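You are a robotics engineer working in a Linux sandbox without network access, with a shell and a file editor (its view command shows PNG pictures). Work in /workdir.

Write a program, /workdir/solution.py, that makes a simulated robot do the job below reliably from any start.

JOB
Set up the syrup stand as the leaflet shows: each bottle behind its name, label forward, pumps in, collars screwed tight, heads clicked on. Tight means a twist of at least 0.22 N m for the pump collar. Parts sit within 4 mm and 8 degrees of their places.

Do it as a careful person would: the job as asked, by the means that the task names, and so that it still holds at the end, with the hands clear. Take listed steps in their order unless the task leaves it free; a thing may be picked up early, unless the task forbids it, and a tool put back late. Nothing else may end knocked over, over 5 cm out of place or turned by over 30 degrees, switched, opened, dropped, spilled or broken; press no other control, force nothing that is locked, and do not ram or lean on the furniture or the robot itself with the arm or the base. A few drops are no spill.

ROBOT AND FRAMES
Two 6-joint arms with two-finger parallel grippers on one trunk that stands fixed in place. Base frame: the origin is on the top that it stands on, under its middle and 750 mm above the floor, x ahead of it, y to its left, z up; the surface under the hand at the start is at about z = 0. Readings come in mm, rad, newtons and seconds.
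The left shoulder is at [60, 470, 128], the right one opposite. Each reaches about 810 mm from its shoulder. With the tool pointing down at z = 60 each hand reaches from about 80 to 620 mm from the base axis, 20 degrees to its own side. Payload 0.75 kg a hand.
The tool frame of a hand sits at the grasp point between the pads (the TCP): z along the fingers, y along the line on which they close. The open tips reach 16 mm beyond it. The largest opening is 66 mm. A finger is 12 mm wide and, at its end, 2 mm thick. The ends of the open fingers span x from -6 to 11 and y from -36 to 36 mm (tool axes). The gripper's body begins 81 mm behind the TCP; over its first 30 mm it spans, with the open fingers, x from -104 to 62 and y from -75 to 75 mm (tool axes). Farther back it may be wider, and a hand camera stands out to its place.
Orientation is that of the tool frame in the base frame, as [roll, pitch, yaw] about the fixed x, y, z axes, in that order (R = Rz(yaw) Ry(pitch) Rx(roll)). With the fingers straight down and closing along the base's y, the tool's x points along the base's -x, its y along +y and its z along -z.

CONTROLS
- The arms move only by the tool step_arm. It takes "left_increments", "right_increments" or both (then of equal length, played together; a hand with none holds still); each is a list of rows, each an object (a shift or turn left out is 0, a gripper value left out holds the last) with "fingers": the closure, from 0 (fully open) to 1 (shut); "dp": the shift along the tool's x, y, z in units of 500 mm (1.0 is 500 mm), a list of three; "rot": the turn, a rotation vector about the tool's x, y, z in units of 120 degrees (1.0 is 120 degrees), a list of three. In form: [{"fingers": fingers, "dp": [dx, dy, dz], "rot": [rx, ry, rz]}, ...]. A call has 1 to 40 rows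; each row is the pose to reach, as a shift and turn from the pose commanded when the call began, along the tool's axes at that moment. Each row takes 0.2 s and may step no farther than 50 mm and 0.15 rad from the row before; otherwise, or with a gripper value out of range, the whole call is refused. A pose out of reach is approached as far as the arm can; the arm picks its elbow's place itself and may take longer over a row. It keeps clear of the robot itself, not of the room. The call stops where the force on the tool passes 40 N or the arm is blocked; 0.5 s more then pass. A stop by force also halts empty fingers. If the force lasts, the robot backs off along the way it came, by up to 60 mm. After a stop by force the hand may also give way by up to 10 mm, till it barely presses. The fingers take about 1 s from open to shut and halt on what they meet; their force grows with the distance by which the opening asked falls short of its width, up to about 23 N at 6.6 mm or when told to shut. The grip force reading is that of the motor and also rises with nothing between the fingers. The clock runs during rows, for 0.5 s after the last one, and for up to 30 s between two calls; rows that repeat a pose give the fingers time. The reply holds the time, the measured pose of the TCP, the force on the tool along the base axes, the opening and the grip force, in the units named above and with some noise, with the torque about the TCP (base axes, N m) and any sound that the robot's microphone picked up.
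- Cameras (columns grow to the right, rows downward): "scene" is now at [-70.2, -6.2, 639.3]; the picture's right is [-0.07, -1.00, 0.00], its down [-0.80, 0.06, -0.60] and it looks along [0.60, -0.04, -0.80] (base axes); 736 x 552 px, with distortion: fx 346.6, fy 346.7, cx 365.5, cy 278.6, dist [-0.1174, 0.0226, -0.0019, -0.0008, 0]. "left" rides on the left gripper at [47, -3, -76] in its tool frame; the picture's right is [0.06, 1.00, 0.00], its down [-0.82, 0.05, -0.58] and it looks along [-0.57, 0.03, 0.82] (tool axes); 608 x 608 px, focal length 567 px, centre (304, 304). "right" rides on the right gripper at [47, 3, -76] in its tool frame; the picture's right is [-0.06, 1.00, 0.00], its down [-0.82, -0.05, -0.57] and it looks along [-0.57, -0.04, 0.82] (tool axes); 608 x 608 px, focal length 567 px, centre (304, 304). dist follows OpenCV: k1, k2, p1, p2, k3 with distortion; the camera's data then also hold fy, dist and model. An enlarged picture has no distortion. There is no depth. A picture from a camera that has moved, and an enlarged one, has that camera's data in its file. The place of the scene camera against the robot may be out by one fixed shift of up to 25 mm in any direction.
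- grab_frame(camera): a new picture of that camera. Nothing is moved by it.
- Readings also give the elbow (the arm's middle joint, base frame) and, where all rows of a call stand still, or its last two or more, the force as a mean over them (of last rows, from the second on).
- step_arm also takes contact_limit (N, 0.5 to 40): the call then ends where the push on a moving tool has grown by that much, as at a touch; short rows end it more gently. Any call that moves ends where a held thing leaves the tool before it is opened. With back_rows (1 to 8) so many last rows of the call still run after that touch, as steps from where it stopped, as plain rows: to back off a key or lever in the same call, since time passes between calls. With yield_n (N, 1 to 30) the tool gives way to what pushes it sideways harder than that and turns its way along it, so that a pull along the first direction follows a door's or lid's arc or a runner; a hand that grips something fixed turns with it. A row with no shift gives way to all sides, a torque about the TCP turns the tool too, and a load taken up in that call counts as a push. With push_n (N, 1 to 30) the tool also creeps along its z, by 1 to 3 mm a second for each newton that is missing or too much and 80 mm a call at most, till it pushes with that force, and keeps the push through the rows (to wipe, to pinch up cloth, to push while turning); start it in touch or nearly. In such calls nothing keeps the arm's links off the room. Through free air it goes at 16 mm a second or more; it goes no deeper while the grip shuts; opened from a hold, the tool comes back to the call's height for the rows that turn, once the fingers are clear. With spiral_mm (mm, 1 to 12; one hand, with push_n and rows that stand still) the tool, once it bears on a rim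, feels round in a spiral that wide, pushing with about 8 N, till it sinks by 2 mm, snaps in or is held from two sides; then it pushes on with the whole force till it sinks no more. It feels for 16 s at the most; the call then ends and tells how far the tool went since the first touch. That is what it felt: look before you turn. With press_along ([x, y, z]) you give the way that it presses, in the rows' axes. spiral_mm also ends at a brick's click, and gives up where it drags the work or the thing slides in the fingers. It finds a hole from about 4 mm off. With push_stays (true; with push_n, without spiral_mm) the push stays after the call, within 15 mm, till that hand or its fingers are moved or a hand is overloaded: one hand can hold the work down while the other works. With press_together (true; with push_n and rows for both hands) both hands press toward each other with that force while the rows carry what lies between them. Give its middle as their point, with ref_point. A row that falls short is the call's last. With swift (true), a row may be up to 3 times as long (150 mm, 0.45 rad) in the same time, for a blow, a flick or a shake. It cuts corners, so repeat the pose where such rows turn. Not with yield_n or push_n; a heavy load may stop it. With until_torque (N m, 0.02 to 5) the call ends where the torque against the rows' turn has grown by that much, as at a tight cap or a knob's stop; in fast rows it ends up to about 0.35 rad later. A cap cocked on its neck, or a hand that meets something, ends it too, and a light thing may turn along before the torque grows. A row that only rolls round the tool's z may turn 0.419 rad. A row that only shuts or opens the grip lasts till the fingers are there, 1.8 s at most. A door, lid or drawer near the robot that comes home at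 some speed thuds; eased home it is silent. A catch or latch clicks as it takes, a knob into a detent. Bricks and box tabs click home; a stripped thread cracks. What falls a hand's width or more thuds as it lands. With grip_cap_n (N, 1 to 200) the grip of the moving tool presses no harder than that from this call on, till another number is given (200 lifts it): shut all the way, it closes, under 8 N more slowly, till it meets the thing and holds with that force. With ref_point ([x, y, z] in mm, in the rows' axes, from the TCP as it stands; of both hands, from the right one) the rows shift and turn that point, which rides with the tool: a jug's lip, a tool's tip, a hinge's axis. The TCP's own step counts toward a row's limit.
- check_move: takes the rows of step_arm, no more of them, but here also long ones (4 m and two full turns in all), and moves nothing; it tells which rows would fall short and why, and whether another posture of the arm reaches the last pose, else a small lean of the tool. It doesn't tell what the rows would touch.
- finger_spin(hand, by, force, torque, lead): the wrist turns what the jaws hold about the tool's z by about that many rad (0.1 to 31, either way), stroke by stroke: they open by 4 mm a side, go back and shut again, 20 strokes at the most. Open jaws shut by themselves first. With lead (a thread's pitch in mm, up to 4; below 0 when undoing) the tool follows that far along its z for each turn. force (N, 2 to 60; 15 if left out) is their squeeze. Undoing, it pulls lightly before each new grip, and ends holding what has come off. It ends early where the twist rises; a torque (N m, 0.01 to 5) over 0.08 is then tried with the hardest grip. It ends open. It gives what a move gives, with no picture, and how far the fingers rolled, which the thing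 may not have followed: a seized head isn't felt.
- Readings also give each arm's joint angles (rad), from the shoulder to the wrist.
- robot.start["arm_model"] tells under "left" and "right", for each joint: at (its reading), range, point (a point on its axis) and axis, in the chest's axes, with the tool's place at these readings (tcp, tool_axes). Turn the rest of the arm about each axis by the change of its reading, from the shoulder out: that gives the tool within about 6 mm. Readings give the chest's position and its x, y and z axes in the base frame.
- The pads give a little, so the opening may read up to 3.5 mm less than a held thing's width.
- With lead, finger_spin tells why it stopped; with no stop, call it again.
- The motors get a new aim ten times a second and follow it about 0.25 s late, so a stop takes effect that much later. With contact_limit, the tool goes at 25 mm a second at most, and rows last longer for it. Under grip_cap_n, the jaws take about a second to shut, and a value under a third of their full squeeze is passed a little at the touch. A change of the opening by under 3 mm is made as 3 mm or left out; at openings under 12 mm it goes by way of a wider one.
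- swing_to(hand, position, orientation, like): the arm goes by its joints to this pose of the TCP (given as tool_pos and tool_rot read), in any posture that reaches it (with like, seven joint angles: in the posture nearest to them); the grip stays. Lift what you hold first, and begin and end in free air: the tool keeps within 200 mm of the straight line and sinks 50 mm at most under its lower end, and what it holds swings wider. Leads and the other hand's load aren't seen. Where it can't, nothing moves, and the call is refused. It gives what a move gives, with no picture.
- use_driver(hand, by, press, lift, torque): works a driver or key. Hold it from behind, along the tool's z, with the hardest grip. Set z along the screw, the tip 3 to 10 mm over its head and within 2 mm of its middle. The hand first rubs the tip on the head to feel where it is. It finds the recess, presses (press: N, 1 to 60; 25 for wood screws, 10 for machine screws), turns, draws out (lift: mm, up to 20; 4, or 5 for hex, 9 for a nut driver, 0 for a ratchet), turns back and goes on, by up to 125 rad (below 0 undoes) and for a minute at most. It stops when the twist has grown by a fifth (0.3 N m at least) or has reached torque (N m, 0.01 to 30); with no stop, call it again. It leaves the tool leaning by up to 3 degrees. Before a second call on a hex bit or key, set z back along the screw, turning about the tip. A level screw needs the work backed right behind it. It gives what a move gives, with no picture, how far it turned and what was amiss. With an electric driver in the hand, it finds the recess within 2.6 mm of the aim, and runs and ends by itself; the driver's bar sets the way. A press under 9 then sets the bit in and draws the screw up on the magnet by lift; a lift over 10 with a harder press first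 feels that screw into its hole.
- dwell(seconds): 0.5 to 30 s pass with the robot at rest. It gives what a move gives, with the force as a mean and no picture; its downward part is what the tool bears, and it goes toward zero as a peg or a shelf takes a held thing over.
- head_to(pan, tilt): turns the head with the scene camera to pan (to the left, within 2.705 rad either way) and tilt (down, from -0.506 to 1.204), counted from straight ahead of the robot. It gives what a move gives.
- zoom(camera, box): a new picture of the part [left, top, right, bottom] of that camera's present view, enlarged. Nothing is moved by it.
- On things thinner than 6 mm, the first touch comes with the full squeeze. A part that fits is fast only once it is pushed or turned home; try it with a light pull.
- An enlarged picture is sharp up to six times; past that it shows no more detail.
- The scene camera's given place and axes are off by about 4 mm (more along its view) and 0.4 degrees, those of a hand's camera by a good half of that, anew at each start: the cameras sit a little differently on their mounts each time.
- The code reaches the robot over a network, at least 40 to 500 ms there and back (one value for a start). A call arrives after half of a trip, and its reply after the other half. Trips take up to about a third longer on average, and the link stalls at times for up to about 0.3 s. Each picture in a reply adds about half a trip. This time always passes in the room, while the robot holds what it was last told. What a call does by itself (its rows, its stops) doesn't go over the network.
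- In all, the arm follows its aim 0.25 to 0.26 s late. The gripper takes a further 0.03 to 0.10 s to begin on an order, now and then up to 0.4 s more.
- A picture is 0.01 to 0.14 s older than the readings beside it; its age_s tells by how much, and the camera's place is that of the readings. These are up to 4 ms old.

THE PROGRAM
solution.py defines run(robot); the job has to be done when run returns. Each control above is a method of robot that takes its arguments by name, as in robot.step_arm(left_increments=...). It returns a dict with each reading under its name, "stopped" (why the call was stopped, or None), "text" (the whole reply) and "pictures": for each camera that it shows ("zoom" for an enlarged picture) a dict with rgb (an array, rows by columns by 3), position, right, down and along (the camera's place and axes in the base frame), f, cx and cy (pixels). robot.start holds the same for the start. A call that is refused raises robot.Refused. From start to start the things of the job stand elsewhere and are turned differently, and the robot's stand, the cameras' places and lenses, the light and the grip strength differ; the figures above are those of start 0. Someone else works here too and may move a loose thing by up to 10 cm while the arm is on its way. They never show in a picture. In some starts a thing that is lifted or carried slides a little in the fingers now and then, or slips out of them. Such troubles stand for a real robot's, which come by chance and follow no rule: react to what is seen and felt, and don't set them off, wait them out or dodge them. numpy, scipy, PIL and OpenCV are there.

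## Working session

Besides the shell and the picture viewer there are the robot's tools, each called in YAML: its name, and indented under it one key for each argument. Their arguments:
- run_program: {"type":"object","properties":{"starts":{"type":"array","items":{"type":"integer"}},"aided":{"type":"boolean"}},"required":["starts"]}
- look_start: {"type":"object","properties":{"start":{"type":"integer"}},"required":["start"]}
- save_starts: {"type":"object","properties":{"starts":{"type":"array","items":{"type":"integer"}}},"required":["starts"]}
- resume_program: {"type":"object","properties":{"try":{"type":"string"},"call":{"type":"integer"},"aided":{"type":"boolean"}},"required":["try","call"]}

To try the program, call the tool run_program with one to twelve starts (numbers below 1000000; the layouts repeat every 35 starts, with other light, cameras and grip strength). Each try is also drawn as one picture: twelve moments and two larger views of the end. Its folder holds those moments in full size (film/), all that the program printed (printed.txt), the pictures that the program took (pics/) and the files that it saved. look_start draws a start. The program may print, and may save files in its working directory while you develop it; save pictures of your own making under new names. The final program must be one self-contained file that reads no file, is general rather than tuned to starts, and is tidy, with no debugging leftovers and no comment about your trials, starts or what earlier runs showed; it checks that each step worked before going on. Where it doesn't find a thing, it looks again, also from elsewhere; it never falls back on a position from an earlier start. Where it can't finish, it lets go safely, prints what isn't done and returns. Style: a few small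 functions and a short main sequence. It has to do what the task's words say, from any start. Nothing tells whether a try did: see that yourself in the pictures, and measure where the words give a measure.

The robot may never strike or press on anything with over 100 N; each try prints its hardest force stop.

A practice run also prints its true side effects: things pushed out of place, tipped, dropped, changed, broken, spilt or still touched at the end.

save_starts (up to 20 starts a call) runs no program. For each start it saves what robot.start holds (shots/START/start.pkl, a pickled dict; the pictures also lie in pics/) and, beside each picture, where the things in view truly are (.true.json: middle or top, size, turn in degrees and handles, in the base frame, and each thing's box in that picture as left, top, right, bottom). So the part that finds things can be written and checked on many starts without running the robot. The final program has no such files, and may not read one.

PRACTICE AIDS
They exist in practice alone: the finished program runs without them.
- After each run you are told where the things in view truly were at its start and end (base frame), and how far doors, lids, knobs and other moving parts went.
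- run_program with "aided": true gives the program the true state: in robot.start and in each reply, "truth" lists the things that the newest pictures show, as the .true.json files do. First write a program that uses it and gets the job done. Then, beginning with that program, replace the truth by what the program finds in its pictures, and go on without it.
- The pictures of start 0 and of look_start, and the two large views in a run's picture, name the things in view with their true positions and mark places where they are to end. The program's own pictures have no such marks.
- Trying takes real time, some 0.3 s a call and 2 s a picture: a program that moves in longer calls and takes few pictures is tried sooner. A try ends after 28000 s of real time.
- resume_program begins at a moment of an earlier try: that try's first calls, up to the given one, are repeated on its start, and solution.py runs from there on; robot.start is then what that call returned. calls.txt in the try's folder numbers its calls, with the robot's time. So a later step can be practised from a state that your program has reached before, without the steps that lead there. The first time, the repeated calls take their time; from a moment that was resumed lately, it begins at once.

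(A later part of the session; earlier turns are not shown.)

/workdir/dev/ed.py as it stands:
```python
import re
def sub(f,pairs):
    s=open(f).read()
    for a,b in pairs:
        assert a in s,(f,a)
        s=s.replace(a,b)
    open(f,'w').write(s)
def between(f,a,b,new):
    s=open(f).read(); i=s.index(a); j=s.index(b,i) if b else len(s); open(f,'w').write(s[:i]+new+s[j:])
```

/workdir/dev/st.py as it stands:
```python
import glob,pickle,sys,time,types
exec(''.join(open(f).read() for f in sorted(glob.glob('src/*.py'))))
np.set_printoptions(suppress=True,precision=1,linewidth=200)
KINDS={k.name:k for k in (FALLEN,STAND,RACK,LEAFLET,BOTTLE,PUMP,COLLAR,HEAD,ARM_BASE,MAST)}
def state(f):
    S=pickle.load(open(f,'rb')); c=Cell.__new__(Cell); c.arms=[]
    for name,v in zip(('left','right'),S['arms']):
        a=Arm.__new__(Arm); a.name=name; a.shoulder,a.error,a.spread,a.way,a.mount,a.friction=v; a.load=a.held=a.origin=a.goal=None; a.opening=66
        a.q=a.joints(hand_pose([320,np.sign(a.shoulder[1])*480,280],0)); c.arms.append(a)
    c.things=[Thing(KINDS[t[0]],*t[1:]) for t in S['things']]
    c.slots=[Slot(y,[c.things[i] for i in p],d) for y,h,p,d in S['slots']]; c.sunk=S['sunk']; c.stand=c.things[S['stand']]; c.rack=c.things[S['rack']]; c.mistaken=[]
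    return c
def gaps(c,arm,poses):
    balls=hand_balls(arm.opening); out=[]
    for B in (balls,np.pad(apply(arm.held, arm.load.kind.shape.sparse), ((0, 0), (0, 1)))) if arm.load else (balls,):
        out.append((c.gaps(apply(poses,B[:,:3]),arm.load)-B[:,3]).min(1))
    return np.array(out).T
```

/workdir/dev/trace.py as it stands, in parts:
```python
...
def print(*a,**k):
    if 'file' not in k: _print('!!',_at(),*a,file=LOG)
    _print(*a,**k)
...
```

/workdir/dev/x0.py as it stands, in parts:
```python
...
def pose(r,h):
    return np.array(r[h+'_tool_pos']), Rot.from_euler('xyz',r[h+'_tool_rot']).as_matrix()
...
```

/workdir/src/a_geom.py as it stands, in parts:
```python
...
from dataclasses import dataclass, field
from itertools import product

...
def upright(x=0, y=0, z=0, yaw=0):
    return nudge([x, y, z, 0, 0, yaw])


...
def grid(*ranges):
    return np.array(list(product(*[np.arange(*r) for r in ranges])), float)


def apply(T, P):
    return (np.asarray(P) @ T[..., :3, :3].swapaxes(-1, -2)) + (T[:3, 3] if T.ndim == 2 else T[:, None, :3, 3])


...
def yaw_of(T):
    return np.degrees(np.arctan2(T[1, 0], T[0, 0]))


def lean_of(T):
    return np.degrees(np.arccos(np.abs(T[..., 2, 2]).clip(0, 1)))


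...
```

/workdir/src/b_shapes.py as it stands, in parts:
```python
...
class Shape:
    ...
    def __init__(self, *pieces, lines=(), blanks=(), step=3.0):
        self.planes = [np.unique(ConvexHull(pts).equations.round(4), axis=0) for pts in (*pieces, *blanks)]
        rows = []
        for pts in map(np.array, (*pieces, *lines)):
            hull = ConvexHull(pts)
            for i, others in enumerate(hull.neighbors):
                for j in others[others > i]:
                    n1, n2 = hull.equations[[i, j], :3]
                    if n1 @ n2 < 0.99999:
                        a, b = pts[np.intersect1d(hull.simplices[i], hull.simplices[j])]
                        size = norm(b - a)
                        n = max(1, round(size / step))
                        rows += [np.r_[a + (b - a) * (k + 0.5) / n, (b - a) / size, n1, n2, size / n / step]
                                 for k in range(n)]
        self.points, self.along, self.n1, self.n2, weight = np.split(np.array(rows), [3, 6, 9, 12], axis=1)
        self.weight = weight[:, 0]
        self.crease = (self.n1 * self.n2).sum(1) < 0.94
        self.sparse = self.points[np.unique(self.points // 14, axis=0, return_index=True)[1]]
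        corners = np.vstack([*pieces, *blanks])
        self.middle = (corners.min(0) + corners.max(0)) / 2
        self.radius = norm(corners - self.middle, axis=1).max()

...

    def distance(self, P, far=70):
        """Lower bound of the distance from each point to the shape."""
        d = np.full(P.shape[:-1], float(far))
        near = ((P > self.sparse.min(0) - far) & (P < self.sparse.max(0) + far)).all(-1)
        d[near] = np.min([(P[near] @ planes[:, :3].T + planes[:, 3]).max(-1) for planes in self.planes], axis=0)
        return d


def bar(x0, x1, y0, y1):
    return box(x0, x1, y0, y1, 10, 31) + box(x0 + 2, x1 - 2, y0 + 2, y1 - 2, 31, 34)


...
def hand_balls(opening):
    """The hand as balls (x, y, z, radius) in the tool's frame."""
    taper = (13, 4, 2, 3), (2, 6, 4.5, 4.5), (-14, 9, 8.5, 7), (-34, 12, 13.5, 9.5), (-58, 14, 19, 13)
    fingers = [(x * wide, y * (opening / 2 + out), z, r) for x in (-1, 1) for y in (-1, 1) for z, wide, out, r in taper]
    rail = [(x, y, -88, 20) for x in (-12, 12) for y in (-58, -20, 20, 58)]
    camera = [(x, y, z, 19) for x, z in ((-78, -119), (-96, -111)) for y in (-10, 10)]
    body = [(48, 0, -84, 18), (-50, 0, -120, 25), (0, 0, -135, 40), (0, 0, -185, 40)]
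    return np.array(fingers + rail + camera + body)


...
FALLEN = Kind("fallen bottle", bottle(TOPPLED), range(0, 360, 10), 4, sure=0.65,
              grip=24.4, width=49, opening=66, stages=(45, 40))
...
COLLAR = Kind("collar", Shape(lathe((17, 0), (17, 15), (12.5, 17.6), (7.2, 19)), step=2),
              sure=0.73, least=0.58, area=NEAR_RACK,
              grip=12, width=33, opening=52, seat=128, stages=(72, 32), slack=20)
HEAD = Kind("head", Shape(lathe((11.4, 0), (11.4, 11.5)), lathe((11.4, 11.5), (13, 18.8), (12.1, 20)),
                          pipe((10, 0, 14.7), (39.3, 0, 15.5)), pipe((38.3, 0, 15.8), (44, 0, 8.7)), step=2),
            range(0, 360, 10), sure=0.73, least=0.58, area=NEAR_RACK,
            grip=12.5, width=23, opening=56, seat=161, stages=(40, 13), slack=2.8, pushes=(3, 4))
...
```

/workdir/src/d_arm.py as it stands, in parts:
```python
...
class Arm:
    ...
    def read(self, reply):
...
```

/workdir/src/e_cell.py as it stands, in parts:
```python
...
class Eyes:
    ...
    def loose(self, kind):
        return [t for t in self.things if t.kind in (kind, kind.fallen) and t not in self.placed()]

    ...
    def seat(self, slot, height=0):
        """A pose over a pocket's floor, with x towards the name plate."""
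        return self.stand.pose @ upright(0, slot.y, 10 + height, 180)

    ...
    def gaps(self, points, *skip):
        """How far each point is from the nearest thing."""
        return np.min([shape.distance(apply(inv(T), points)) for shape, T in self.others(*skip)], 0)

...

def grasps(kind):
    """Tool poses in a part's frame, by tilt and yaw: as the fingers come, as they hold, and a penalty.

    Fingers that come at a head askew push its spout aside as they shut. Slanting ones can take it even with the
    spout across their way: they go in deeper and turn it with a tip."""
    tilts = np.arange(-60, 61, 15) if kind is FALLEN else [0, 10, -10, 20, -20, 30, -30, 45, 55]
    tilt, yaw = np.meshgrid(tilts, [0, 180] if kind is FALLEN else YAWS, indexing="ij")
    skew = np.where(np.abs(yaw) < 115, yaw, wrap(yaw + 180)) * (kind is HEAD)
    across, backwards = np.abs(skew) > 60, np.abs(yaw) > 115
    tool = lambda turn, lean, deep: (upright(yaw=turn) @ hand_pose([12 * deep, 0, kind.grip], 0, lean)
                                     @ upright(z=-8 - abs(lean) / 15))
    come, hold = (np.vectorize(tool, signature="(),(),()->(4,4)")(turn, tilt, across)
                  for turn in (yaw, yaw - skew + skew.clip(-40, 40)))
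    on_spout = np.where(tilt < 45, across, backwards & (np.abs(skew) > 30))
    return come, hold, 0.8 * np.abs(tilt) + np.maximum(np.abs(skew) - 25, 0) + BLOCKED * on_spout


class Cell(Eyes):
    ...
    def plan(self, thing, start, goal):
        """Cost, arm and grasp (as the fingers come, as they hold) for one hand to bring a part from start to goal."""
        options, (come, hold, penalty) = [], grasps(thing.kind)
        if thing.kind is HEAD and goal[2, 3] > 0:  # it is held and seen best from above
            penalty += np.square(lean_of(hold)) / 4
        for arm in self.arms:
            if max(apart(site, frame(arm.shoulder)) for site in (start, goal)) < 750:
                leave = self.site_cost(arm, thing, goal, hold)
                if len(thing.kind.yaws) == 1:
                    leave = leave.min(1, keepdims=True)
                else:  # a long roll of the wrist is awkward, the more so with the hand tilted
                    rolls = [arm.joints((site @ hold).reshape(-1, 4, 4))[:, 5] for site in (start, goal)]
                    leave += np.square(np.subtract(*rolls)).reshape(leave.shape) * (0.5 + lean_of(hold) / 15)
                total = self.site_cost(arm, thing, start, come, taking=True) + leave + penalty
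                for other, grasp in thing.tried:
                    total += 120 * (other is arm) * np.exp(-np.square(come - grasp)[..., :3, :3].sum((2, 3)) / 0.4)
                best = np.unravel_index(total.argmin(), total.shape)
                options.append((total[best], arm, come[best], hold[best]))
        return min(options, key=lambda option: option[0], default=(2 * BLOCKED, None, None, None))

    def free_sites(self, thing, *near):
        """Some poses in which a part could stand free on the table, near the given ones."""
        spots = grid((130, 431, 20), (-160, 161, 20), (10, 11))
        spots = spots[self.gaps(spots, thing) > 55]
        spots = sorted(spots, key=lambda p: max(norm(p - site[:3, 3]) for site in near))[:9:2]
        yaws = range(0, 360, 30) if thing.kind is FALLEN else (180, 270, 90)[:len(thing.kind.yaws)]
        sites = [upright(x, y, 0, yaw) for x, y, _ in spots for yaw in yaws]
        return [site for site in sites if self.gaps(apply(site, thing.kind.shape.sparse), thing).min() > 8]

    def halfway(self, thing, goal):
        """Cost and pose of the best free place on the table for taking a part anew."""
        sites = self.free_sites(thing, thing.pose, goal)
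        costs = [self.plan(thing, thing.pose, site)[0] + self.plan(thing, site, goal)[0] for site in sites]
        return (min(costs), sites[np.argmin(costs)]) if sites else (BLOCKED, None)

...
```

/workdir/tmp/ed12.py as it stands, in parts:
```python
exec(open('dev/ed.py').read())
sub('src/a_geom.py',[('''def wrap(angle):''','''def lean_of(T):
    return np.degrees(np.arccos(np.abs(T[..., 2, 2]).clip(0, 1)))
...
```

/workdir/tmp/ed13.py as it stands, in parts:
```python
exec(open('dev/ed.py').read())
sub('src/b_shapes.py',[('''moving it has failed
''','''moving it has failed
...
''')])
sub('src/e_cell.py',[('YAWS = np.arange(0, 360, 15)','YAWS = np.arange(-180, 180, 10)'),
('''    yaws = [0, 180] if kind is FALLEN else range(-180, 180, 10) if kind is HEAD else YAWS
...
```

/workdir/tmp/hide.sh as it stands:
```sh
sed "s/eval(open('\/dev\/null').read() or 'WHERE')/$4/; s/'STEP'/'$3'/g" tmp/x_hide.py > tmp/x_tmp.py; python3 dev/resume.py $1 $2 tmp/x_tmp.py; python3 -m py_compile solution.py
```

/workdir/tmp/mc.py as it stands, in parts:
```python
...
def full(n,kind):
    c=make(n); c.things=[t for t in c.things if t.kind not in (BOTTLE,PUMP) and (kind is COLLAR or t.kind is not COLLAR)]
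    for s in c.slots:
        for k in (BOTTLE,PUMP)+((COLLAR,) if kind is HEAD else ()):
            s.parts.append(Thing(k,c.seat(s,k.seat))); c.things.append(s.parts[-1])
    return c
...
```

```bash
cd /workdir && cut -c1-210 runs/046_start243/log.txt | grep -v "FOUND.*\[\]" | head -120; ls runs/046_start243/*.png
```

```text
HIDE collar (394.1 -307.2 0.0 yaw 0 lean 0.0)
cost 95.66
   #304 t492 PICK collar (311.9 -267.3 0.2 yaw -0 lean 0.0) cost 0
   #306 t502 travel right (266.2 -275.4 44.7 yaw 10 tilt 55)
    #307 t502 sight H o001_collar (313.3 -268.0 -0.7 yaw -0 lean 0.0) moved [ 1.4 -0.6 -0.9] [-0.  0. -0.] sup 0.76 ERR [ 0.3 -0.8 -1.2] yaw 0 TILT 0
     #311 t508 creep 3  off [-0.6 -0.1 -0.6] z/F 10.9/2 4.5/1 -0.6/2 lat 14.5 6.7 0.6
    #312 t508 sight H o002_collar (312.6 -268.2 0.1 yaw -0 lean 0.0) moved [-0.8 -0.3  0.7] [ 0. -0. -0.] sup 0.84 ERR [-0.4 -1.1 -0.4] yaw 0 TILT 0
     #312 t508 settle 0 [-0.   0.5 -0.9]
    #316 t512 gauge H o003_collar (211.3 -285.3 73.8 yaw 0 lean 0.6) moved [ 0.  -0.8 -0.1] [0.1 0.2 0.2] sup 0.80 ERR [ 0.3 -0.2  0.3] yaw 0 TILT 0
    #316 t512 gauge H o004_collar (211.3 -285.3 73.8 yaw 0 lean 0.7) moved [ 0.  -0.8 -0.1] [0.2 0.3 0.3] sup 0.80 ERR [ 0.3 -0.2  0.3] yaw 0 TILT 0
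   #316 t512 PICKED collar right open 33.3 grip pt [-0.6 -0.9 11.1]
   #317 t516 travel right (347.7 -307.2 44.5 yaw 0 tilt 55)
     #322 t522 creep 4  off [0.7 1.4 1.5] z/F 7.3/2 4.2/2 2.6/3 1.5/4 lat 0.2 0.5 1.0 1.5
    #326 t532 track S o005_stand (258.0 -91.2 0.0 yaw -0 lean 0.0) moved [ 0. -0.  0.] [ 0. -0. -0.] sup 0.90 
#328 t532 FOUND collar [('(394.5 -305.3 0.4 yaw 0 lean 0.0)', 0.86, 0)]
HIDDEN
== #328 t532 collar on 85
   halfway 274.48 (370.0 -80.0 0.0 yaw 180 lean 0.0)
   #328 t532 PICK collar (394.5 -305.3 0.4 yaw 0 lean 0.0) cost 117
   #330 t547 travel right (348.8 -313.3 44.9 yaw 10 tilt 55)
    #331 t547 sight H o006_collar (394.0 -306.5 -0.5 yaw -0 lean 0.0) moved [-0.5 -1.2 -0.9] [-0.  0. -0.] sup 0.81 ERR [-2.  -1.3 -1. ] yaw 0 TILT 0
     #335 t552 creep 3  off [ 0.  -0.5 -0.4] z/F 10.9/3 5.4/2 -0.4/0 lat 15.0 6.8 0.5
    #336 t552 sight H o007_collar (394.5 -306.4 -0.5 yaw -0 lean 0.0) moved [ 0.5  0.2 -0. ] [ 0. -0. -0.] sup 0.82 ERR [-1.5 -1.2 -1. ] yaw 0 TILT 0
     #336 t552 settle 0 [-0.4  0.  -0.1]
    #340 t557 gauge H o008_collar (293.8 -324.4 74.1 yaw 0 lean 1.1) moved [ 0.1 -0.8 -0.1] [0.1 0.2 0.2] sup 0.78 ERR [-0.2 -0.4 -0.4] yaw 0 TILT 1
    #340 t557 gauge H o009_collar (293.6 -324.7 74.1 yaw -0 lean 0.8) moved [-0.1 -1.1 -0.1] [-0.2  0.2 -0.3] sup 0.76 ERR [-0.4 -0.7 -0.4] yaw 0 TILT 1
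   #340 t557 PICKED collar right open 33.7 grip pt [-0.2 -0.8 12. ]
   #341 t563 travel right (177.6 -18.5 228.6 yaw 10 tilt 55)
    #342 t563 track S o010_stand (258.1 -91.2 0.0 yaw -0 lean 0.0) moved [ 0.1 -0.   0. ] [-0.  0. -0.] sup 0.51 ERR [ 0.1 -0.   0. ] yaw 180 TILT 0
    #344 t563 gauge H o011_collar (186.6 -16.0 200.6 yaw -1 lean 1.5) moved [ 0.1 -0.  -0.1] [-0.   0.4  0.1] sup 0.76 ERR [1.8 0.4 1.1] yaw 0 TILT 1
    #344 t563 gauge H o012_collar (186.1 -16.1 200.6 yaw -1 lean 1.8) moved [-0.4 -0.1 -0. ] [-0.3  0.7 -0.2] sup 0.74 ERR [1.3 0.3 1.1] yaw 0 TILT 1
    #344 t563 take_aim H o013_pump (258.3 -5.8 143.0 yaw -0 lean 0.0) moved [-0.1 -0.5  1. ] [ 0. -0. -0.] sup 0.81 ERR [1.3 0.4 1. ] yaw 0 TILT 0
    #347 t578 gauge H o014_collar (258.7 -4.8 173.6 yaw -0 lean 0.3) moved [0.2 0.2 0.1] [ 0.2 -0.3  0.2] sup 0.79 ERR [2.6 0.4 1.1] yaw 0 TILT 0
    #347 t578 gauge H o015_collar (258.7 -4.7 173.6 yaw -0 lean 0.4) moved [0.3 0.2 0.1] [ 0.2 -0.4  0.3] sup 0.79 ERR [2.7 0.4 1.1] yaw 0 TILT 0
     #348 t580 settle 1 [ 0.7  0.1 -1.3]
     #360 t591 creep 12  off [ 0.9 -0.   2.4] z/F 22.1/3 18.8/3 17.0/2 12.9/2 8.8/3 7.0/3 3.8/3 2.5/7 2.4/6 lat 1.3 0.9 0.6 0.9 0.9
    #361 t591 gauge H o016_collar (259.5 -5.4 138.1 yaw -0 lean 0.5) moved [ 0.  -0.   0.1] [ 0.1 -0.1  0.1] sup 0.73 ERR [2.4 0.7 0.6] yaw 0 TILT 0
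    #361 t591 gauge H o017_collar (258.6 -5.7 138.2 yaw -0 lean 0.3) moved [-0.9 -0.3  0.2] [0.2 0.3 0.4] sup 0.69 ERR [1.6 0.4 0.7] yaw 0 TILT 0
    #365 t596 sight H o018_collar (258.2 -6.4 138.4 yaw -0 lean 1.5) moved [-0.1 -0.6 -0.6] [-0.  -1.5  0. ] sup 0.73 ERR [ 0.9 -0.2  0.9] yaw 0 TILT 0
HIDE collar (377.9 -362.1 0.0 yaw 0 lean 0.0)
cost 105.77
   #365 t596 PICK collar (157.6 -263.3 -0.2 yaw -0 lean 0.0) cost 0
   #367 t604 travel right (111.9 -255.3 44.3 yaw -10 tilt 55)
    #368 t604 sight H o019_collar (158.2 -263.0 0.4 yaw 0 lean 0.0) moved [0.5 0.3 0.6] [-0. -0.  0.] sup 0.73 ERR [-0.8  0.1 -0.1] yaw 0 TILT 0
     #372 t609 creep 3  off [ 0.5 -0.1 -0.2] z/F 10.5/4 4.8/4 -0.2/1 lat 14.5 7.5 0.5
    #373 t609 sight H o020_collar (158.4 -263.2 0.4 yaw -0 lean 0.0) moved [ 0.2 -0.1 -0.1] [-0. -0. -0.] sup 0.74 ERR [-0.6 -0.  -0.1] yaw 0 TILT 0
     #373 t609 settle 0 [0.7 0.1 0.2]
    #377 t614 gauge H o021_collar (59.2 -246.8 71.9 yaw 0 lean 0.5) moved [ 0.6 -0.9 -0.1] [0.2 0.4 0.2] sup 0.77 ERR [0.2 1.3 0.4] yaw 0 TILT 0
    #377 t614 gauge H o022_collar (59.2 -246.8 71.8 yaw 0 lean 0.7) moved [ 0.6 -0.9 -0.1] [0.3 0.6 0.2] sup 0.76 ERR [0.3 1.3 0.3] yaw 0 TILT 0
   #377 t614 PICKED collar right open 33.3 grip pt [ 0.1 -0.8 11.9]
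   #378 t619 travel right (334.3 -346.3 44.5 yaw -20 tilt 55)
     #384 t626 creep 5  off [0.3 1.5 2.5] z/F 7.6/2 4.9/3 2.8/3 2.2/6 2.5/-5 lat 0.6 0.4 1.1 0.9 1.5
    #388 t636 track S o023_stand (258.0 -91.2 0.0 yaw -0 lean 0.0) moved [ 0.  -0.1  0. ] [ 0. -0. -0.] sup 0.91 
#390 t636 FOUND collar [('(377.8 -359.8 0.1 yaw -0 lean 0.0)', 0.93, 0)]
HIDDEN
== #390 t636 collar on 0
   halfway 10304.44 (410.0 -160.0 0.0 yaw 180 lean 0.0)
   #390 t636 PICK collar (377.8 -359.8 0.1 yaw -0 lean 0.0) cost 106
   #393 t657 travel right (377.8 -406.2 44.7 yaw 90 tilt 55)
    #394 t657 sight H o024_collar (377.8 -359.8 0.1 yaw -0 lean 0.0) moved [ 0. -0.  0.] [-0.  0.  0.] sup 0.00 ERR [-2.3 -0.6 -0.4] yaw 0 TILT 0
    #396 t659 sight H o025_collar (377.8 -359.8 0.1 yaw -0 lean 0.0) moved [ 0. -0.  0.] [-0.  0.  0.] sup 0.00 ERR [-2.3 -0.6 -0.4] yaw 0 TILT 0
!! #396 t659 Trying again: a collar is not where it should be.
    #401 t672 track S o026_stand (258.0 -91.2 0.0 yaw -0 lean 0.0) moved [ 0.  -0.1  0. ] [ 0. -0. -0.] sup 0.91 
#403 t672 FOUND collar [('(375.7 -358.0 2.5 yaw -0 lean 0.0)', 0.86, 0)]
== #403 t672 collar on -85
   halfway 10265.53 (410.0 -160.0 0.0 yaw 180 lean 0.0)
   #403 t672 PICK collar (375.7 -358.0 2.5 yaw -0 lean 0.0) cost 106
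   #405 t687 travel right (332.1 -342.2 47.0 yaw -20 tilt 55)
    #406 t687 sight H o027_collar (377.2 -361.0 -0.2 yaw -0 lean 0.0) moved [ 1.5 -3.  -2.7] [-0. -0. -0.] sup 0.78 ERR [-2.8 -1.8 -0.7] yaw 0 TILT 0
     #410 t693 creep 3  off [ 0.5 -0.  -0.2] z/F 10.1/1 4.9/1 -0.2/2 lat 15.0 7.5 0.5
    #411 t693 sight H o028_collar (377.4 -361.2 -0.3 yaw -0 lean 0.0) moved [ 0.2 -0.2 -0.1] [-0. -0. -0.] sup 0.83 ERR [-2.7 -2.  -0.8] yaw 0 TILT 0
     #411 t693 settle 0 [0.4 0.3 0.4]
    #415 t698 gauge H o029_collar (280.7 -326.3 72.6 yaw 0 lean 0.4) moved [ 0.5 -1.   0.1] [-0.1 -0.3  0. ] sup 0.82 ERR [-0.4 -1.1  0.1] yaw 0 TILT 0
    #415 t698 gauge H o030_collar (280.9 -326.4 72.3 yaw 1 lean 0.3) moved [ 0.7 -1.1 -0.2] [0.2 0.3 0.2] sup 0.78 ERR [-0.  -1.2 -0.2] yaw 0 TILT 0
   #415 t698 PICKED collar right open 33.7 grip pt [-0.  -0.8 12.2]
   #416 t703 travel right (181.1 -149.9 229.0 yaw -21 tilt 55)
    #417 t703 track S o031_stand (258.0 -91.2 0.0 yaw -0 lean 0.0) moved [ 0. -0.  0.] [ 0. -0. -0.] sup 0.68 ERR [ 0. -0.  0.] yaw 180 TILT 0
    #418 t703 gauge H o032_collar (190.8 -153.1 205.1 yaw -0 lean 1.1) moved [-0.3  0.2 -0.3] [0.4 0.9 0.1] sup 0.76 ERR [0.9 0.1 0.6] yaw 0 TILT 1
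    #418 t703 gauge H o033_collar (190.7 -153.1 205.1 yaw -1 lean 1.4) moved [-0.3  0.2 -0.3] [0.5 1.1 0.1] sup 0.75 ERR [0.9 0.1 0.6] yaw 0 TILT 1
    #418 t703 take_aim H o034_pump (256.5 -178.5 142.7 yaw -0 lean 0.0) moved [ 0.3 -0.6  0.7] [-0.  0. -0.] sup 0.84 ERR [ 0.5 -0.4  0.7] yaw 0 TILT 0
    #421 t708 gauge H o035_collar (257.7 -178.5 171.8 yaw -0 lean 0.3) moved [-0.2  0.1 -0. ] [ 0.   0.1 -0. ] sup 0.79 ERR [ 0.7 -0.3  0.3] yaw 0 TILT 1
    #421 t708 gauge H o036_collar (257.7 -178.5 171.8 yaw -0 lean 0.3) moved [-0.2  0.1 -0. ] [0.  0.1 0. ] sup 0.80 ERR [ 0.7 -0.3  0.3] yaw 0 TILT 1
     #421 t708 settle 0 [1.1 0.  1. ]
     #434 t721 creep 13  off [0.8 0.6 2.1] z/F 20.4/4 18.3/2 15.9/3 12.9/4 9.7/3 5.5/2 2.2/3 2.1/7 2.1/4 lat 0.6 0.9 0.5 1.0 1.0
    #435 t721 gauge H o037_collar (257.7 -177.8 137.4 yaw -0 lean 0.1) moved [-0.  -0.   0.1] [ 0.1  0.2 -0. ] sup 0.85 ERR [ 0.6 -0.7  0.9] yaw 0 TILT 0
    #435 t721 gauge H o038_collar (257.7 -177.8 137.4 yaw -0 lean 0.3) moved [-0. -0.  0.] [ 0.1  0.4 -0. ] sup 0.83 ERR [ 0.7 -0.7  0.9] yaw 0 TILT 0
    #439 t726 sight H o039_collar (256.2 -177.1 138.5 yaw -0 lean 1.9) moved [-0.3  1.4 -0.2] [-0.3 -1.8 -0. ] sup 0.82 ERR [-1.1  0.1  1. ] yaw 0 TILT 0
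HIDE collar (382.1 -282.1 0.0 yaw 0 lean 0.0)
cost 172.66
   #439 t726 PICK collar (74.8 -194.0 0.1 yaw -0 lean 0.0) cost 0
   #441 t734 travel right (29.1 -202.0 44.6 yaw 10 tilt 55)
    #442 t734 sight H o040_collar (74.4 -194.2 0.5 yaw -0 lean 0.0) moved [-0.5 -0.2  0.4] [ 0.  0. -0.] sup 0.72 ERR [-0.6  1.  -0. ] yaw 0 TILT 0
     #446 t739 creep 3  off [ 0.7 -0.9 -0.5] z/F 11.0/4 5.8/4 -0.5/4 lat 15.0 6.9 1.2
    #447 t739 sight H o041_collar (74.8 -194.3 0.8 yaw -0 lean 0.0) moved [ 0.4 -0.1  0.3] [ 0. -0. -0.] sup 0.78 ERR [-0.2  0.9  0.3] yaw 0 TILT 0
     #447 t739 settle 0 [ 0.  -0.6 -0.4]
    #451 t744 gauge H o042_collar (-27.4 -213.1 72.8 yaw 1 lean 0.3) moved [ 0.4 -0.8  0.1] [0.3 0.1 0.4] sup 0.83 ERR [-0.3  2.1  1.3] yaw 0 TILT 1
    #451 t744 gauge H o043_collar (-27.4 -213.1 72.8 yaw 1 lean 0.4) moved [ 0.4 -0.8  0.1] [0.4 0.1 0.6] sup 0.83 ERR [-0.4  2.1  1.3] yaw 0 TILT 1
   #451 t744 PICKED collar right open 32.6 grip pt [-0.5 -0.9 11.7]
   #452 t749 travel right (336.4 -290.2 44.5 yaw 10 tilt 55)
     #458 t756 creep 5  off [-0.4  0.8  2. ] z/F 8.1/4 4.0/3 2.0/5 1.8/7 2.0/-4 lat 1.0 1.1 1.3 0.6 0.9
    #462 t766 track S o044_stand (258.0 -91.2 0.0 yaw -0 lean 0.0) moved [ 0.  -0.1  0. ] [ 0. -0. -0.] sup 0.90 
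#464 t766 FOUND collar [('(382.3 -280.8 -0.2 yaw -0 lean 0.0)', 0.86, 0)]
HIDDEN
== #464 t766 collar on 0
   halfway 10207.49 (370.0 -100.0 0.0 yaw 180 lean 0.0)
   #464 t766 PICK collar (382.3 -280.8 -0.2 yaw -0 lean 0.0) cost 10095
!! #464 t766 Trying again: a collar is out of reach.
    #465 t766 track S o045_stand (258.0 -91.2 0.0 yaw -0 lean 0.0) moved [ 0. -0.  0.] [ 0. -0. -0.] sup 0.91 
== #467 t766 collar on 0
   halfway 396.09 (370.0 -100.0 0.0 yaw 180 lean 0.0)
   #467 t766 PICK collar (382.3 -280.8 -0.2 yaw -0 lean 0.0) cost 196
   #469 t789 travel right (336.6 -288.8 44.3 yaw 10 tilt 55)
    #470 t789 sight H o046_collar (382.5 -281.9 -0.6 yaw -0 lean 0.0) moved [ 0.2 -1.1 -0.4] [-0.  0. -0.] sup 0.72 ERR [-0.5 -1.7 -1.1] yaw 0 TILT 0
     #474 t795 creep 3  off [-0.  -0.6  0.1] z/F 9.1/2 4.9/0 0.1/2 lat 14.7 6.9 0.6
    #475 t795 sight H o047_collar (381.9 -281.9 -0.5 yaw -0 lean 0.0) moved [-0.6 -0.   0.1] [ 0. -0. -0.] sup 0.83 ERR [-1.1 -1.7 -1. ] yaw 0 TILT 0
     #475 t795 settle 0 [ 0.5 -0.2  0.3]
    #479 t800 gauge H o048_collar (281.4 -298.5 73.2 yaw -0 lean 0.9) moved [ 0.1 -0.9 -0.4] [-0.1  0.8  0.1] sup 0.79 ERR [-0.5 -0.4 -0.3] yaw 0 TILT 1
    #479 t800 gauge H o049_collar (281.3 -298.5 73.5 yaw -0 lean 0.7) moved [ 0.  -1.  -0.1] [ 0.  -0.1  0. ] sup 0.80 ERR [-0.7 -0.5  0. ] yaw 0 TILT 1
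   #479 t800 PICKED collar right open 32.6 grip pt [ 0.7 -1.  11.7]
   #480 t805 travel right (173.5 -104.0 229.2 yaw 9 tilt 56)
runs/046_start243/film.png
runs/046_start243/hand0313.png
runs/046_start243/hand0337.png
runs/046_start243/hand0374.png
runs/046_start243/hand0412.png
runs/046_start243/hand0448.png
runs/046_start243/hand0476.png
```

```bash
cd /workdir && python3 - <<'E'
import cv2,numpy as np
ims=[cv2.imread(f'runs/046_start243/hand{n}.png') for n in ('0337','0476')]
ims=[cv2.resize(a,(a.shape[1]*750//a.shape[0],750)) for a in ims]; cv2.imwrite('tmp/m.png',np.hstack(ims)); print([a.shape for a in ims])
E
```

```text
[(750, 1003, 3), (750, 1003, 3)]
```

View /workdir/tmp/m.png

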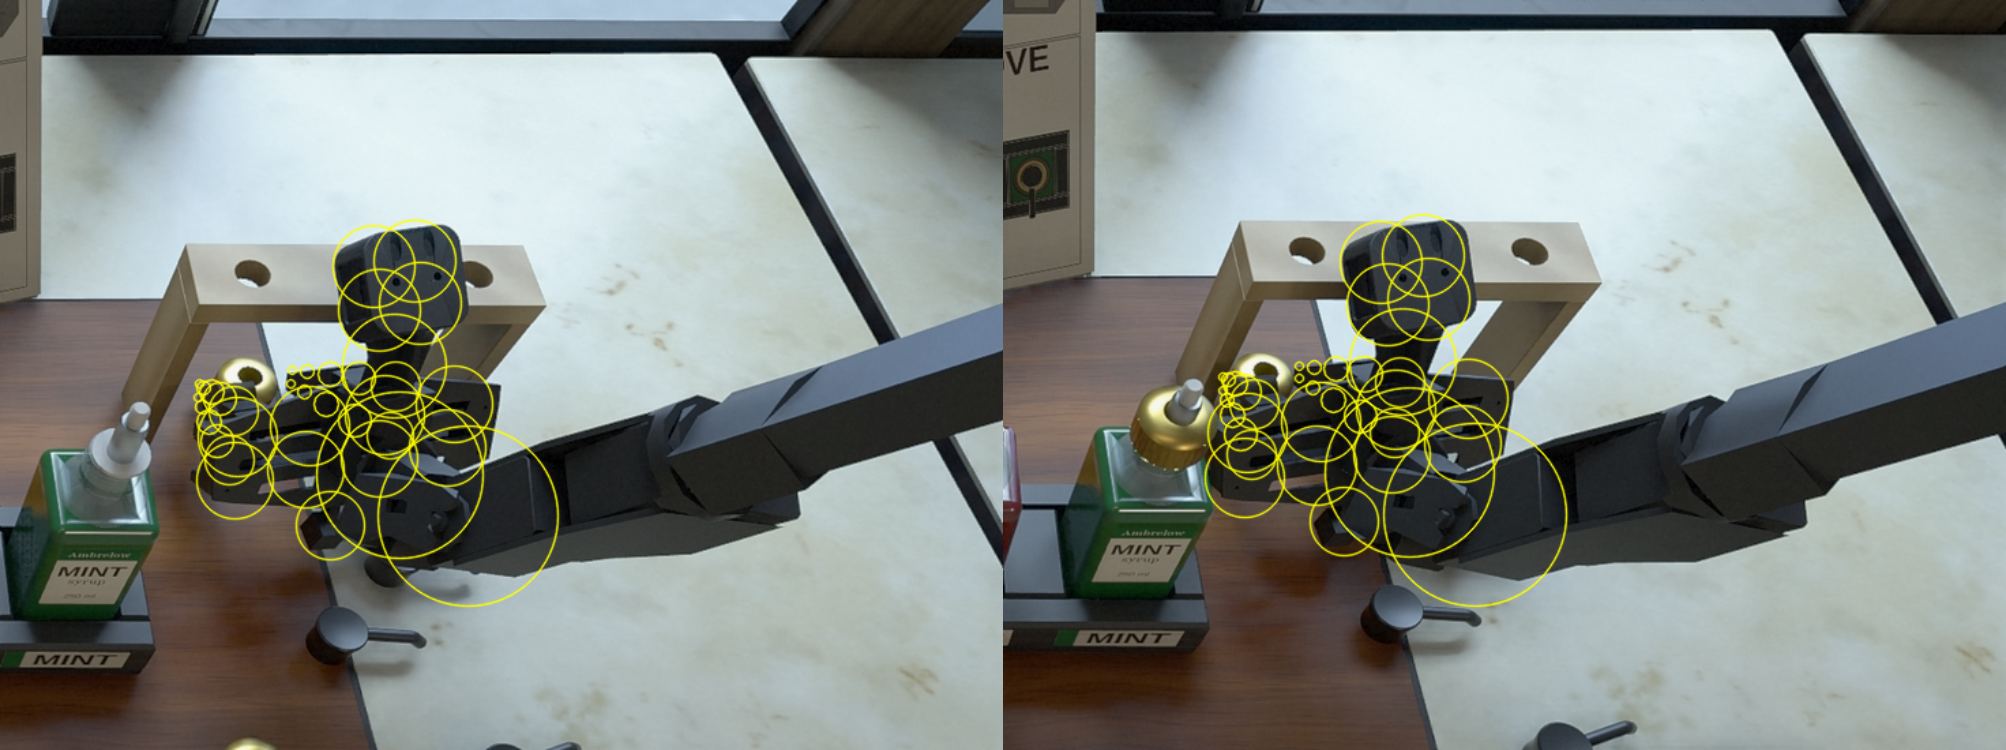

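```bash
cd /workdir && cat > tmp/ed14.py <<'E'
exec(open('dev/ed.py').read())
sub('src/b_shapes.py',[('''    return np.array(fingers + rail + camera + body)''','''    between = [(0, 0, z, 10) for z in (-25, -45)]
    return np.array(fingers + between + rail + camera + body)''')])
sub('src/e_cell.py',[('''        spots = grid((130, 431, 20), (-160, 161, 20), (10, 11))
        spots = spots[self.gaps(spots, thing) > 55]
        spots = sorted(spots, key=lambda p: max(norm(p - site[:3, 3]) for site in near))[:9:2]
        yaws = range(0, 360, 30) if thing.kind is FALLEN else (180, 270, 90)[:len(thing.kind.yaws)]
''','''        free, spots = grid((130, 431, 20), (-340, 161, 20), (10, 11)), []
        free = free[np.minimum(*[self.gaps(raised_by + free, thing) for raised_by in (0, (0, 0, 100))]) > 55]
        for spot in sorted(free, key=lambda p: max(norm(p - site[:3, 3]) for site in near)):
            if len(spots) < 6 and all(norm(spot - other) > 50 for other in spots):
                spots.append(spot)
        yaws = range(0, 360, 30 if thing.kind is FALLEN else 90)[:len(thing.kind.yaws)]
''')])
E
python3 tmp/ed14.py; cat > tmp/hw.py <<'E'
exec(open('tmp/mc.py').read().split("if __name__")[0])
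import cProfile,pstats
pr=cProfile.Profile(); pr.enable()
for n,kind,dx,dy,yaw in ((2,HEAD,0,0,-90),(3,HEAD,-10,-20,-100),(33,HEAD,-50,-30,-90),(2,COLLAR,0,-50,0)):
    c=full(n,kind); t=c.loose(kind)[-1]; t.pose=upright(383+dx,c.rack.pose[1,3]+dy,0,yaw); goal=c.seat(c.slots[2],kind.seat); t0=time.time()
    d=c.plan(t,t.pose,goal); t1=time.time(); h=c.halfway(t,goal); p=c.plan(t,t.pose,h[1]); print(n,kind.name,'direct %.0f'%d[0],'%.1fs'%(t1-t0),'half %.0f'%h[0],h[1][:2,3],round(yaw_of(h[1])),'first %.0f'%p[0],'%.0fs'%(time.time()-t1))
pr.disable(); pstats.Stats(pr).sort_stats('tottime').print_stats(7)
E
python3 tmp/hw.py | cut -c1-150
```

```text
2 head direct 10879 0.3s half 228 [ 150. -120.] 0 first 151 27s
3 head direct 11041 0.3s half 377 [ 150. -180.] 0 first 147 26s
33 head direct 10394 0.3s half 143 [ 170. -280.] -90 first 82 27s
2 collar direct 10252 0.4s half 10292 [ 150. -160.] 0 first 10276 7s
         11396779 function calls (11396651 primitive calls) in 88.673 seconds

   Ordered by: internal time
   List reduced from 308 to 7 due to restriction <7>

   ncalls  tottime  percall  cumtime  percall filename:lineno(function)
    65678   30.293    0.000   58.070    0.001 <string>:58(distance)
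   487944   27.027    0.000   27.027    0.000 {method 'reduce' of 'numpy.ufunc' objects}
    69564   10.707    0.000   10.781    0.000 <string>:65(apply)
     4252    4.270    0.001    5.686    0.001 <string>:34(inverse)
   449973    2.492    0.000    2.492    0.000 {Rodrigues}
   478097    1.495    0.000    4.087    0.000 <string>:25(frame)
   449973    1.135    0.000    7.292    0.000 <string>:31(nudge)
```

```bash
cd /workdir && cat > tmp/ed15.py <<'E'
exec(open('dev/ed.py').read())
between('src/b_shapes.py','    def distance(','def bar(','''    def distance(self, T, P, far=70):
        """Lower bound of the distance from each point to the shape, when that stands at T."""
        d, offset = np.full(P.shape[:-1], float(far)), P - apply(T, self.middle)
        near = np.einsum("...i,...i", offset, offset) < (self.radius + far) ** 2
        Q = apply(inv(T), P[near]).T
        d[near] = np.min([(planes[:, :3] @ Q + planes[:, 3:]).max(0) for planes in self.bounds], 0)
        return d


''')
sub('src/b_shapes.py',[('''        rows = []
        for pts in map''','''        self.bounds = [p[np.unique((grid(*[(-1, 2)] * 3) @ p[:, :3].T).argmax(1))] for p in self.planes]
        rows = []
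        for pts in map''')])
sub('src/e_cell.py',[('shape.distance(apply(inv(T), points))','shape.distance(T, points)'),
('def grasps(kind):','@cache\ndef grasps(kind):'),('penalty += np.square(lean_of(hold)) / 4','penalty = penalty + np.square(lean_of(hold)) / 4'),
('''        free = free[np.minimum(*[self.gaps(raised_by + free, thing) for raised_by in (0, (0, 0, 100))]) > 55]''','''        free = free[self.gaps(np.array([free, free + (0, 0, 100)]), thing).min(0) > 55]''')])
sub('src/a_geom.py',[('from itertools','from functools import cache\nfrom itertools')])
E
python3 tmp/ed15.py; python3 tmp/hw.py | cut -c1-150; python3 -c "
exec(open('dev/st.py').read())
for k in KINDS.values(): print(k.name,[(len(a),len(b)) for a,b in zip(k.shape.planes,k.shape.bounds)])"
```

```text
2 head direct 10879 0.2s half 245 [ 150. -120.] 0 first 165 10s
3 head direct 11041 0.1s half 385 [ 150. -180.] 0 first 147 10s
33 head direct 10394 0.1s half 143 [ 170. -280.] -90 first 82 10s
2 collar direct 10273 0.2s half 10294 [ 150. -160.] 0 first 10278 3s
         4997286 function calls (4997158 primitive calls) in 34.143 seconds

   Ordered by: internal time
   List reduced from 310 to 7 due to restriction <7>

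   ncalls  tottime  percall  cumtime  percall filename:lineno(function)
    65610   13.862    0.000   24.620    0.000 <string>:59(distance)
    65610    5.267    0.000    5.267    0.000 {built-in method numpy._core._multiarray_umath.c_einsum}
     4252    4.073    0.001    5.332    0.001 <string>:34(inverse)
   290647    2.574    0.000    2.574    0.000 {method 'reduce' of 'numpy.ufunc' objects}
   135106    2.252    0.000    2.341    0.000 <string>:66(apply)
     3808    0.386    0.000   32.950    0.009 <string>:227(cost)


fallen bottle [(266, 26), (14, 10)]
stand [(10, 10), (10, 10), (10, 10), (10, 10), (10, 10), (10, 10)]
rack [(6, 6), (6, 6), (6, 6)]
leaflet [(5, 5)]
bottle [(266, 26), (14, 10)]
pump [(38, 10), (74, 18), (74, 18), (74, 18), (74, 18)]
collar [(110, 18)]
head [(38, 10), (74, 18), (22, 10), (22, 18)]
arm base [(10, 10), (14, 10)]
mast [(14, 10), (6, 6)]
```

```bash
cd /workdir && bash tmp/hide.sh runs/041_start243 553 "head on" "[(7,-14),(-10,15),(15,5)]"
```

```text
(no output)
```

resume_program:
  try: "041_start243"
  call: 553
  aided: true

```text
start 243: the program ran to its end; ended at 1173 s after 177 calls; force stops 0; side effects: none; picture: runs/047_start243/film.png
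truly, at the start (base frame, mm): vanilla syrup middle [192.0, 200.0, 66.0], turned -101.0 degrees; dip pump middle [383.0, -255.0, 82.0], turned -90.0 degrees; cherry syrup middle [311.0, 126.0, 66.0], turned -108.0 degrees; dip pump middle [383.0, -310.0, 82.0], turned -90.0 degrees; mint syrup middle [174.0, -28.0, 66.0], turned -87.0 degrees; dip pump middle [383.0, -365.0, 82.0], turned -90.0 degrees; pump collar middle [80.0, -184.0, 10.0], turned -97.0 degrees; pump head middle [170.0, -389.0, 10.0], turned 19.0 degrees; pump collar middle [164.0, -252.0, 10.0], turned -95.0 degrees; pump head middle [239.0, -326.0, 10.0], turned -3.0 degrees; pump collar middle [318.0, -256.0, 10.0], turned -104.0 degrees; pump head middle [284.0, -368.0, 10.0], turned -6.0 degrees; crank middle [391.0, 401.0, 19.0], turned -93.0 degrees; domed thumb nut middle [333.0, 470.0, 10.0], turned -90.0 degrees; mill case middle [313.0, 610.0, 53.0], turned -90.0 degrees; mill leaflet middle [567.0, 610.0, 133.0], turned -90.0 degrees
truly, at the end (base frame, mm): vanilla syrup middle [264.0, 5.0, 76.0], turned -90.0 degrees; dip pump middle [263.0, -165.0, 100.0], turned -93.0 degrees; cherry syrup middle [263.0, -79.0, 76.0], turned -91.0 degrees; dip pump middle [263.0, -80.0, 100.0], turned 72.0 degrees; mint syrup middle [263.0, -165.0, 76.0], turned -92.0 degrees; dip pump middle [263.0, 5.0, 100.0], turned -89.0 degrees; pump collar middle [264.0, 5.0, 140.0], turned -60.0 degrees; pump head middle [247.0, 5.0, 182.0], turned -91.0 degrees; pump collar middle [263.0, -79.0, 140.0], turned -107.0 degrees; pump head middle [246.0, -80.0, 182.0], turned -90.0 degrees; pump collar middle [263.0, -165.0, 140.0], turned -115.0 degrees; pump head middle [247.0, -166.0, 183.0],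 turned -89.0 degrees; mill case middle [313.0, 610.0, 53.0], turned -90.0 degrees; domed thumb nut middle [333.0, 470.0, 10.0], turned -90.0 degrees; thumb nut middle [263.0, 470.0, 9.0], turned -90.0 degrees; crank middle [391.0, 401.0, 19.0], turned -93.0 degrees
Trying again: a head is out of reach.
Trying again: the fingers met something on their way to a head.
Trying again: there is no free way for the right hand.
Trying again: a head is out of reach.
```

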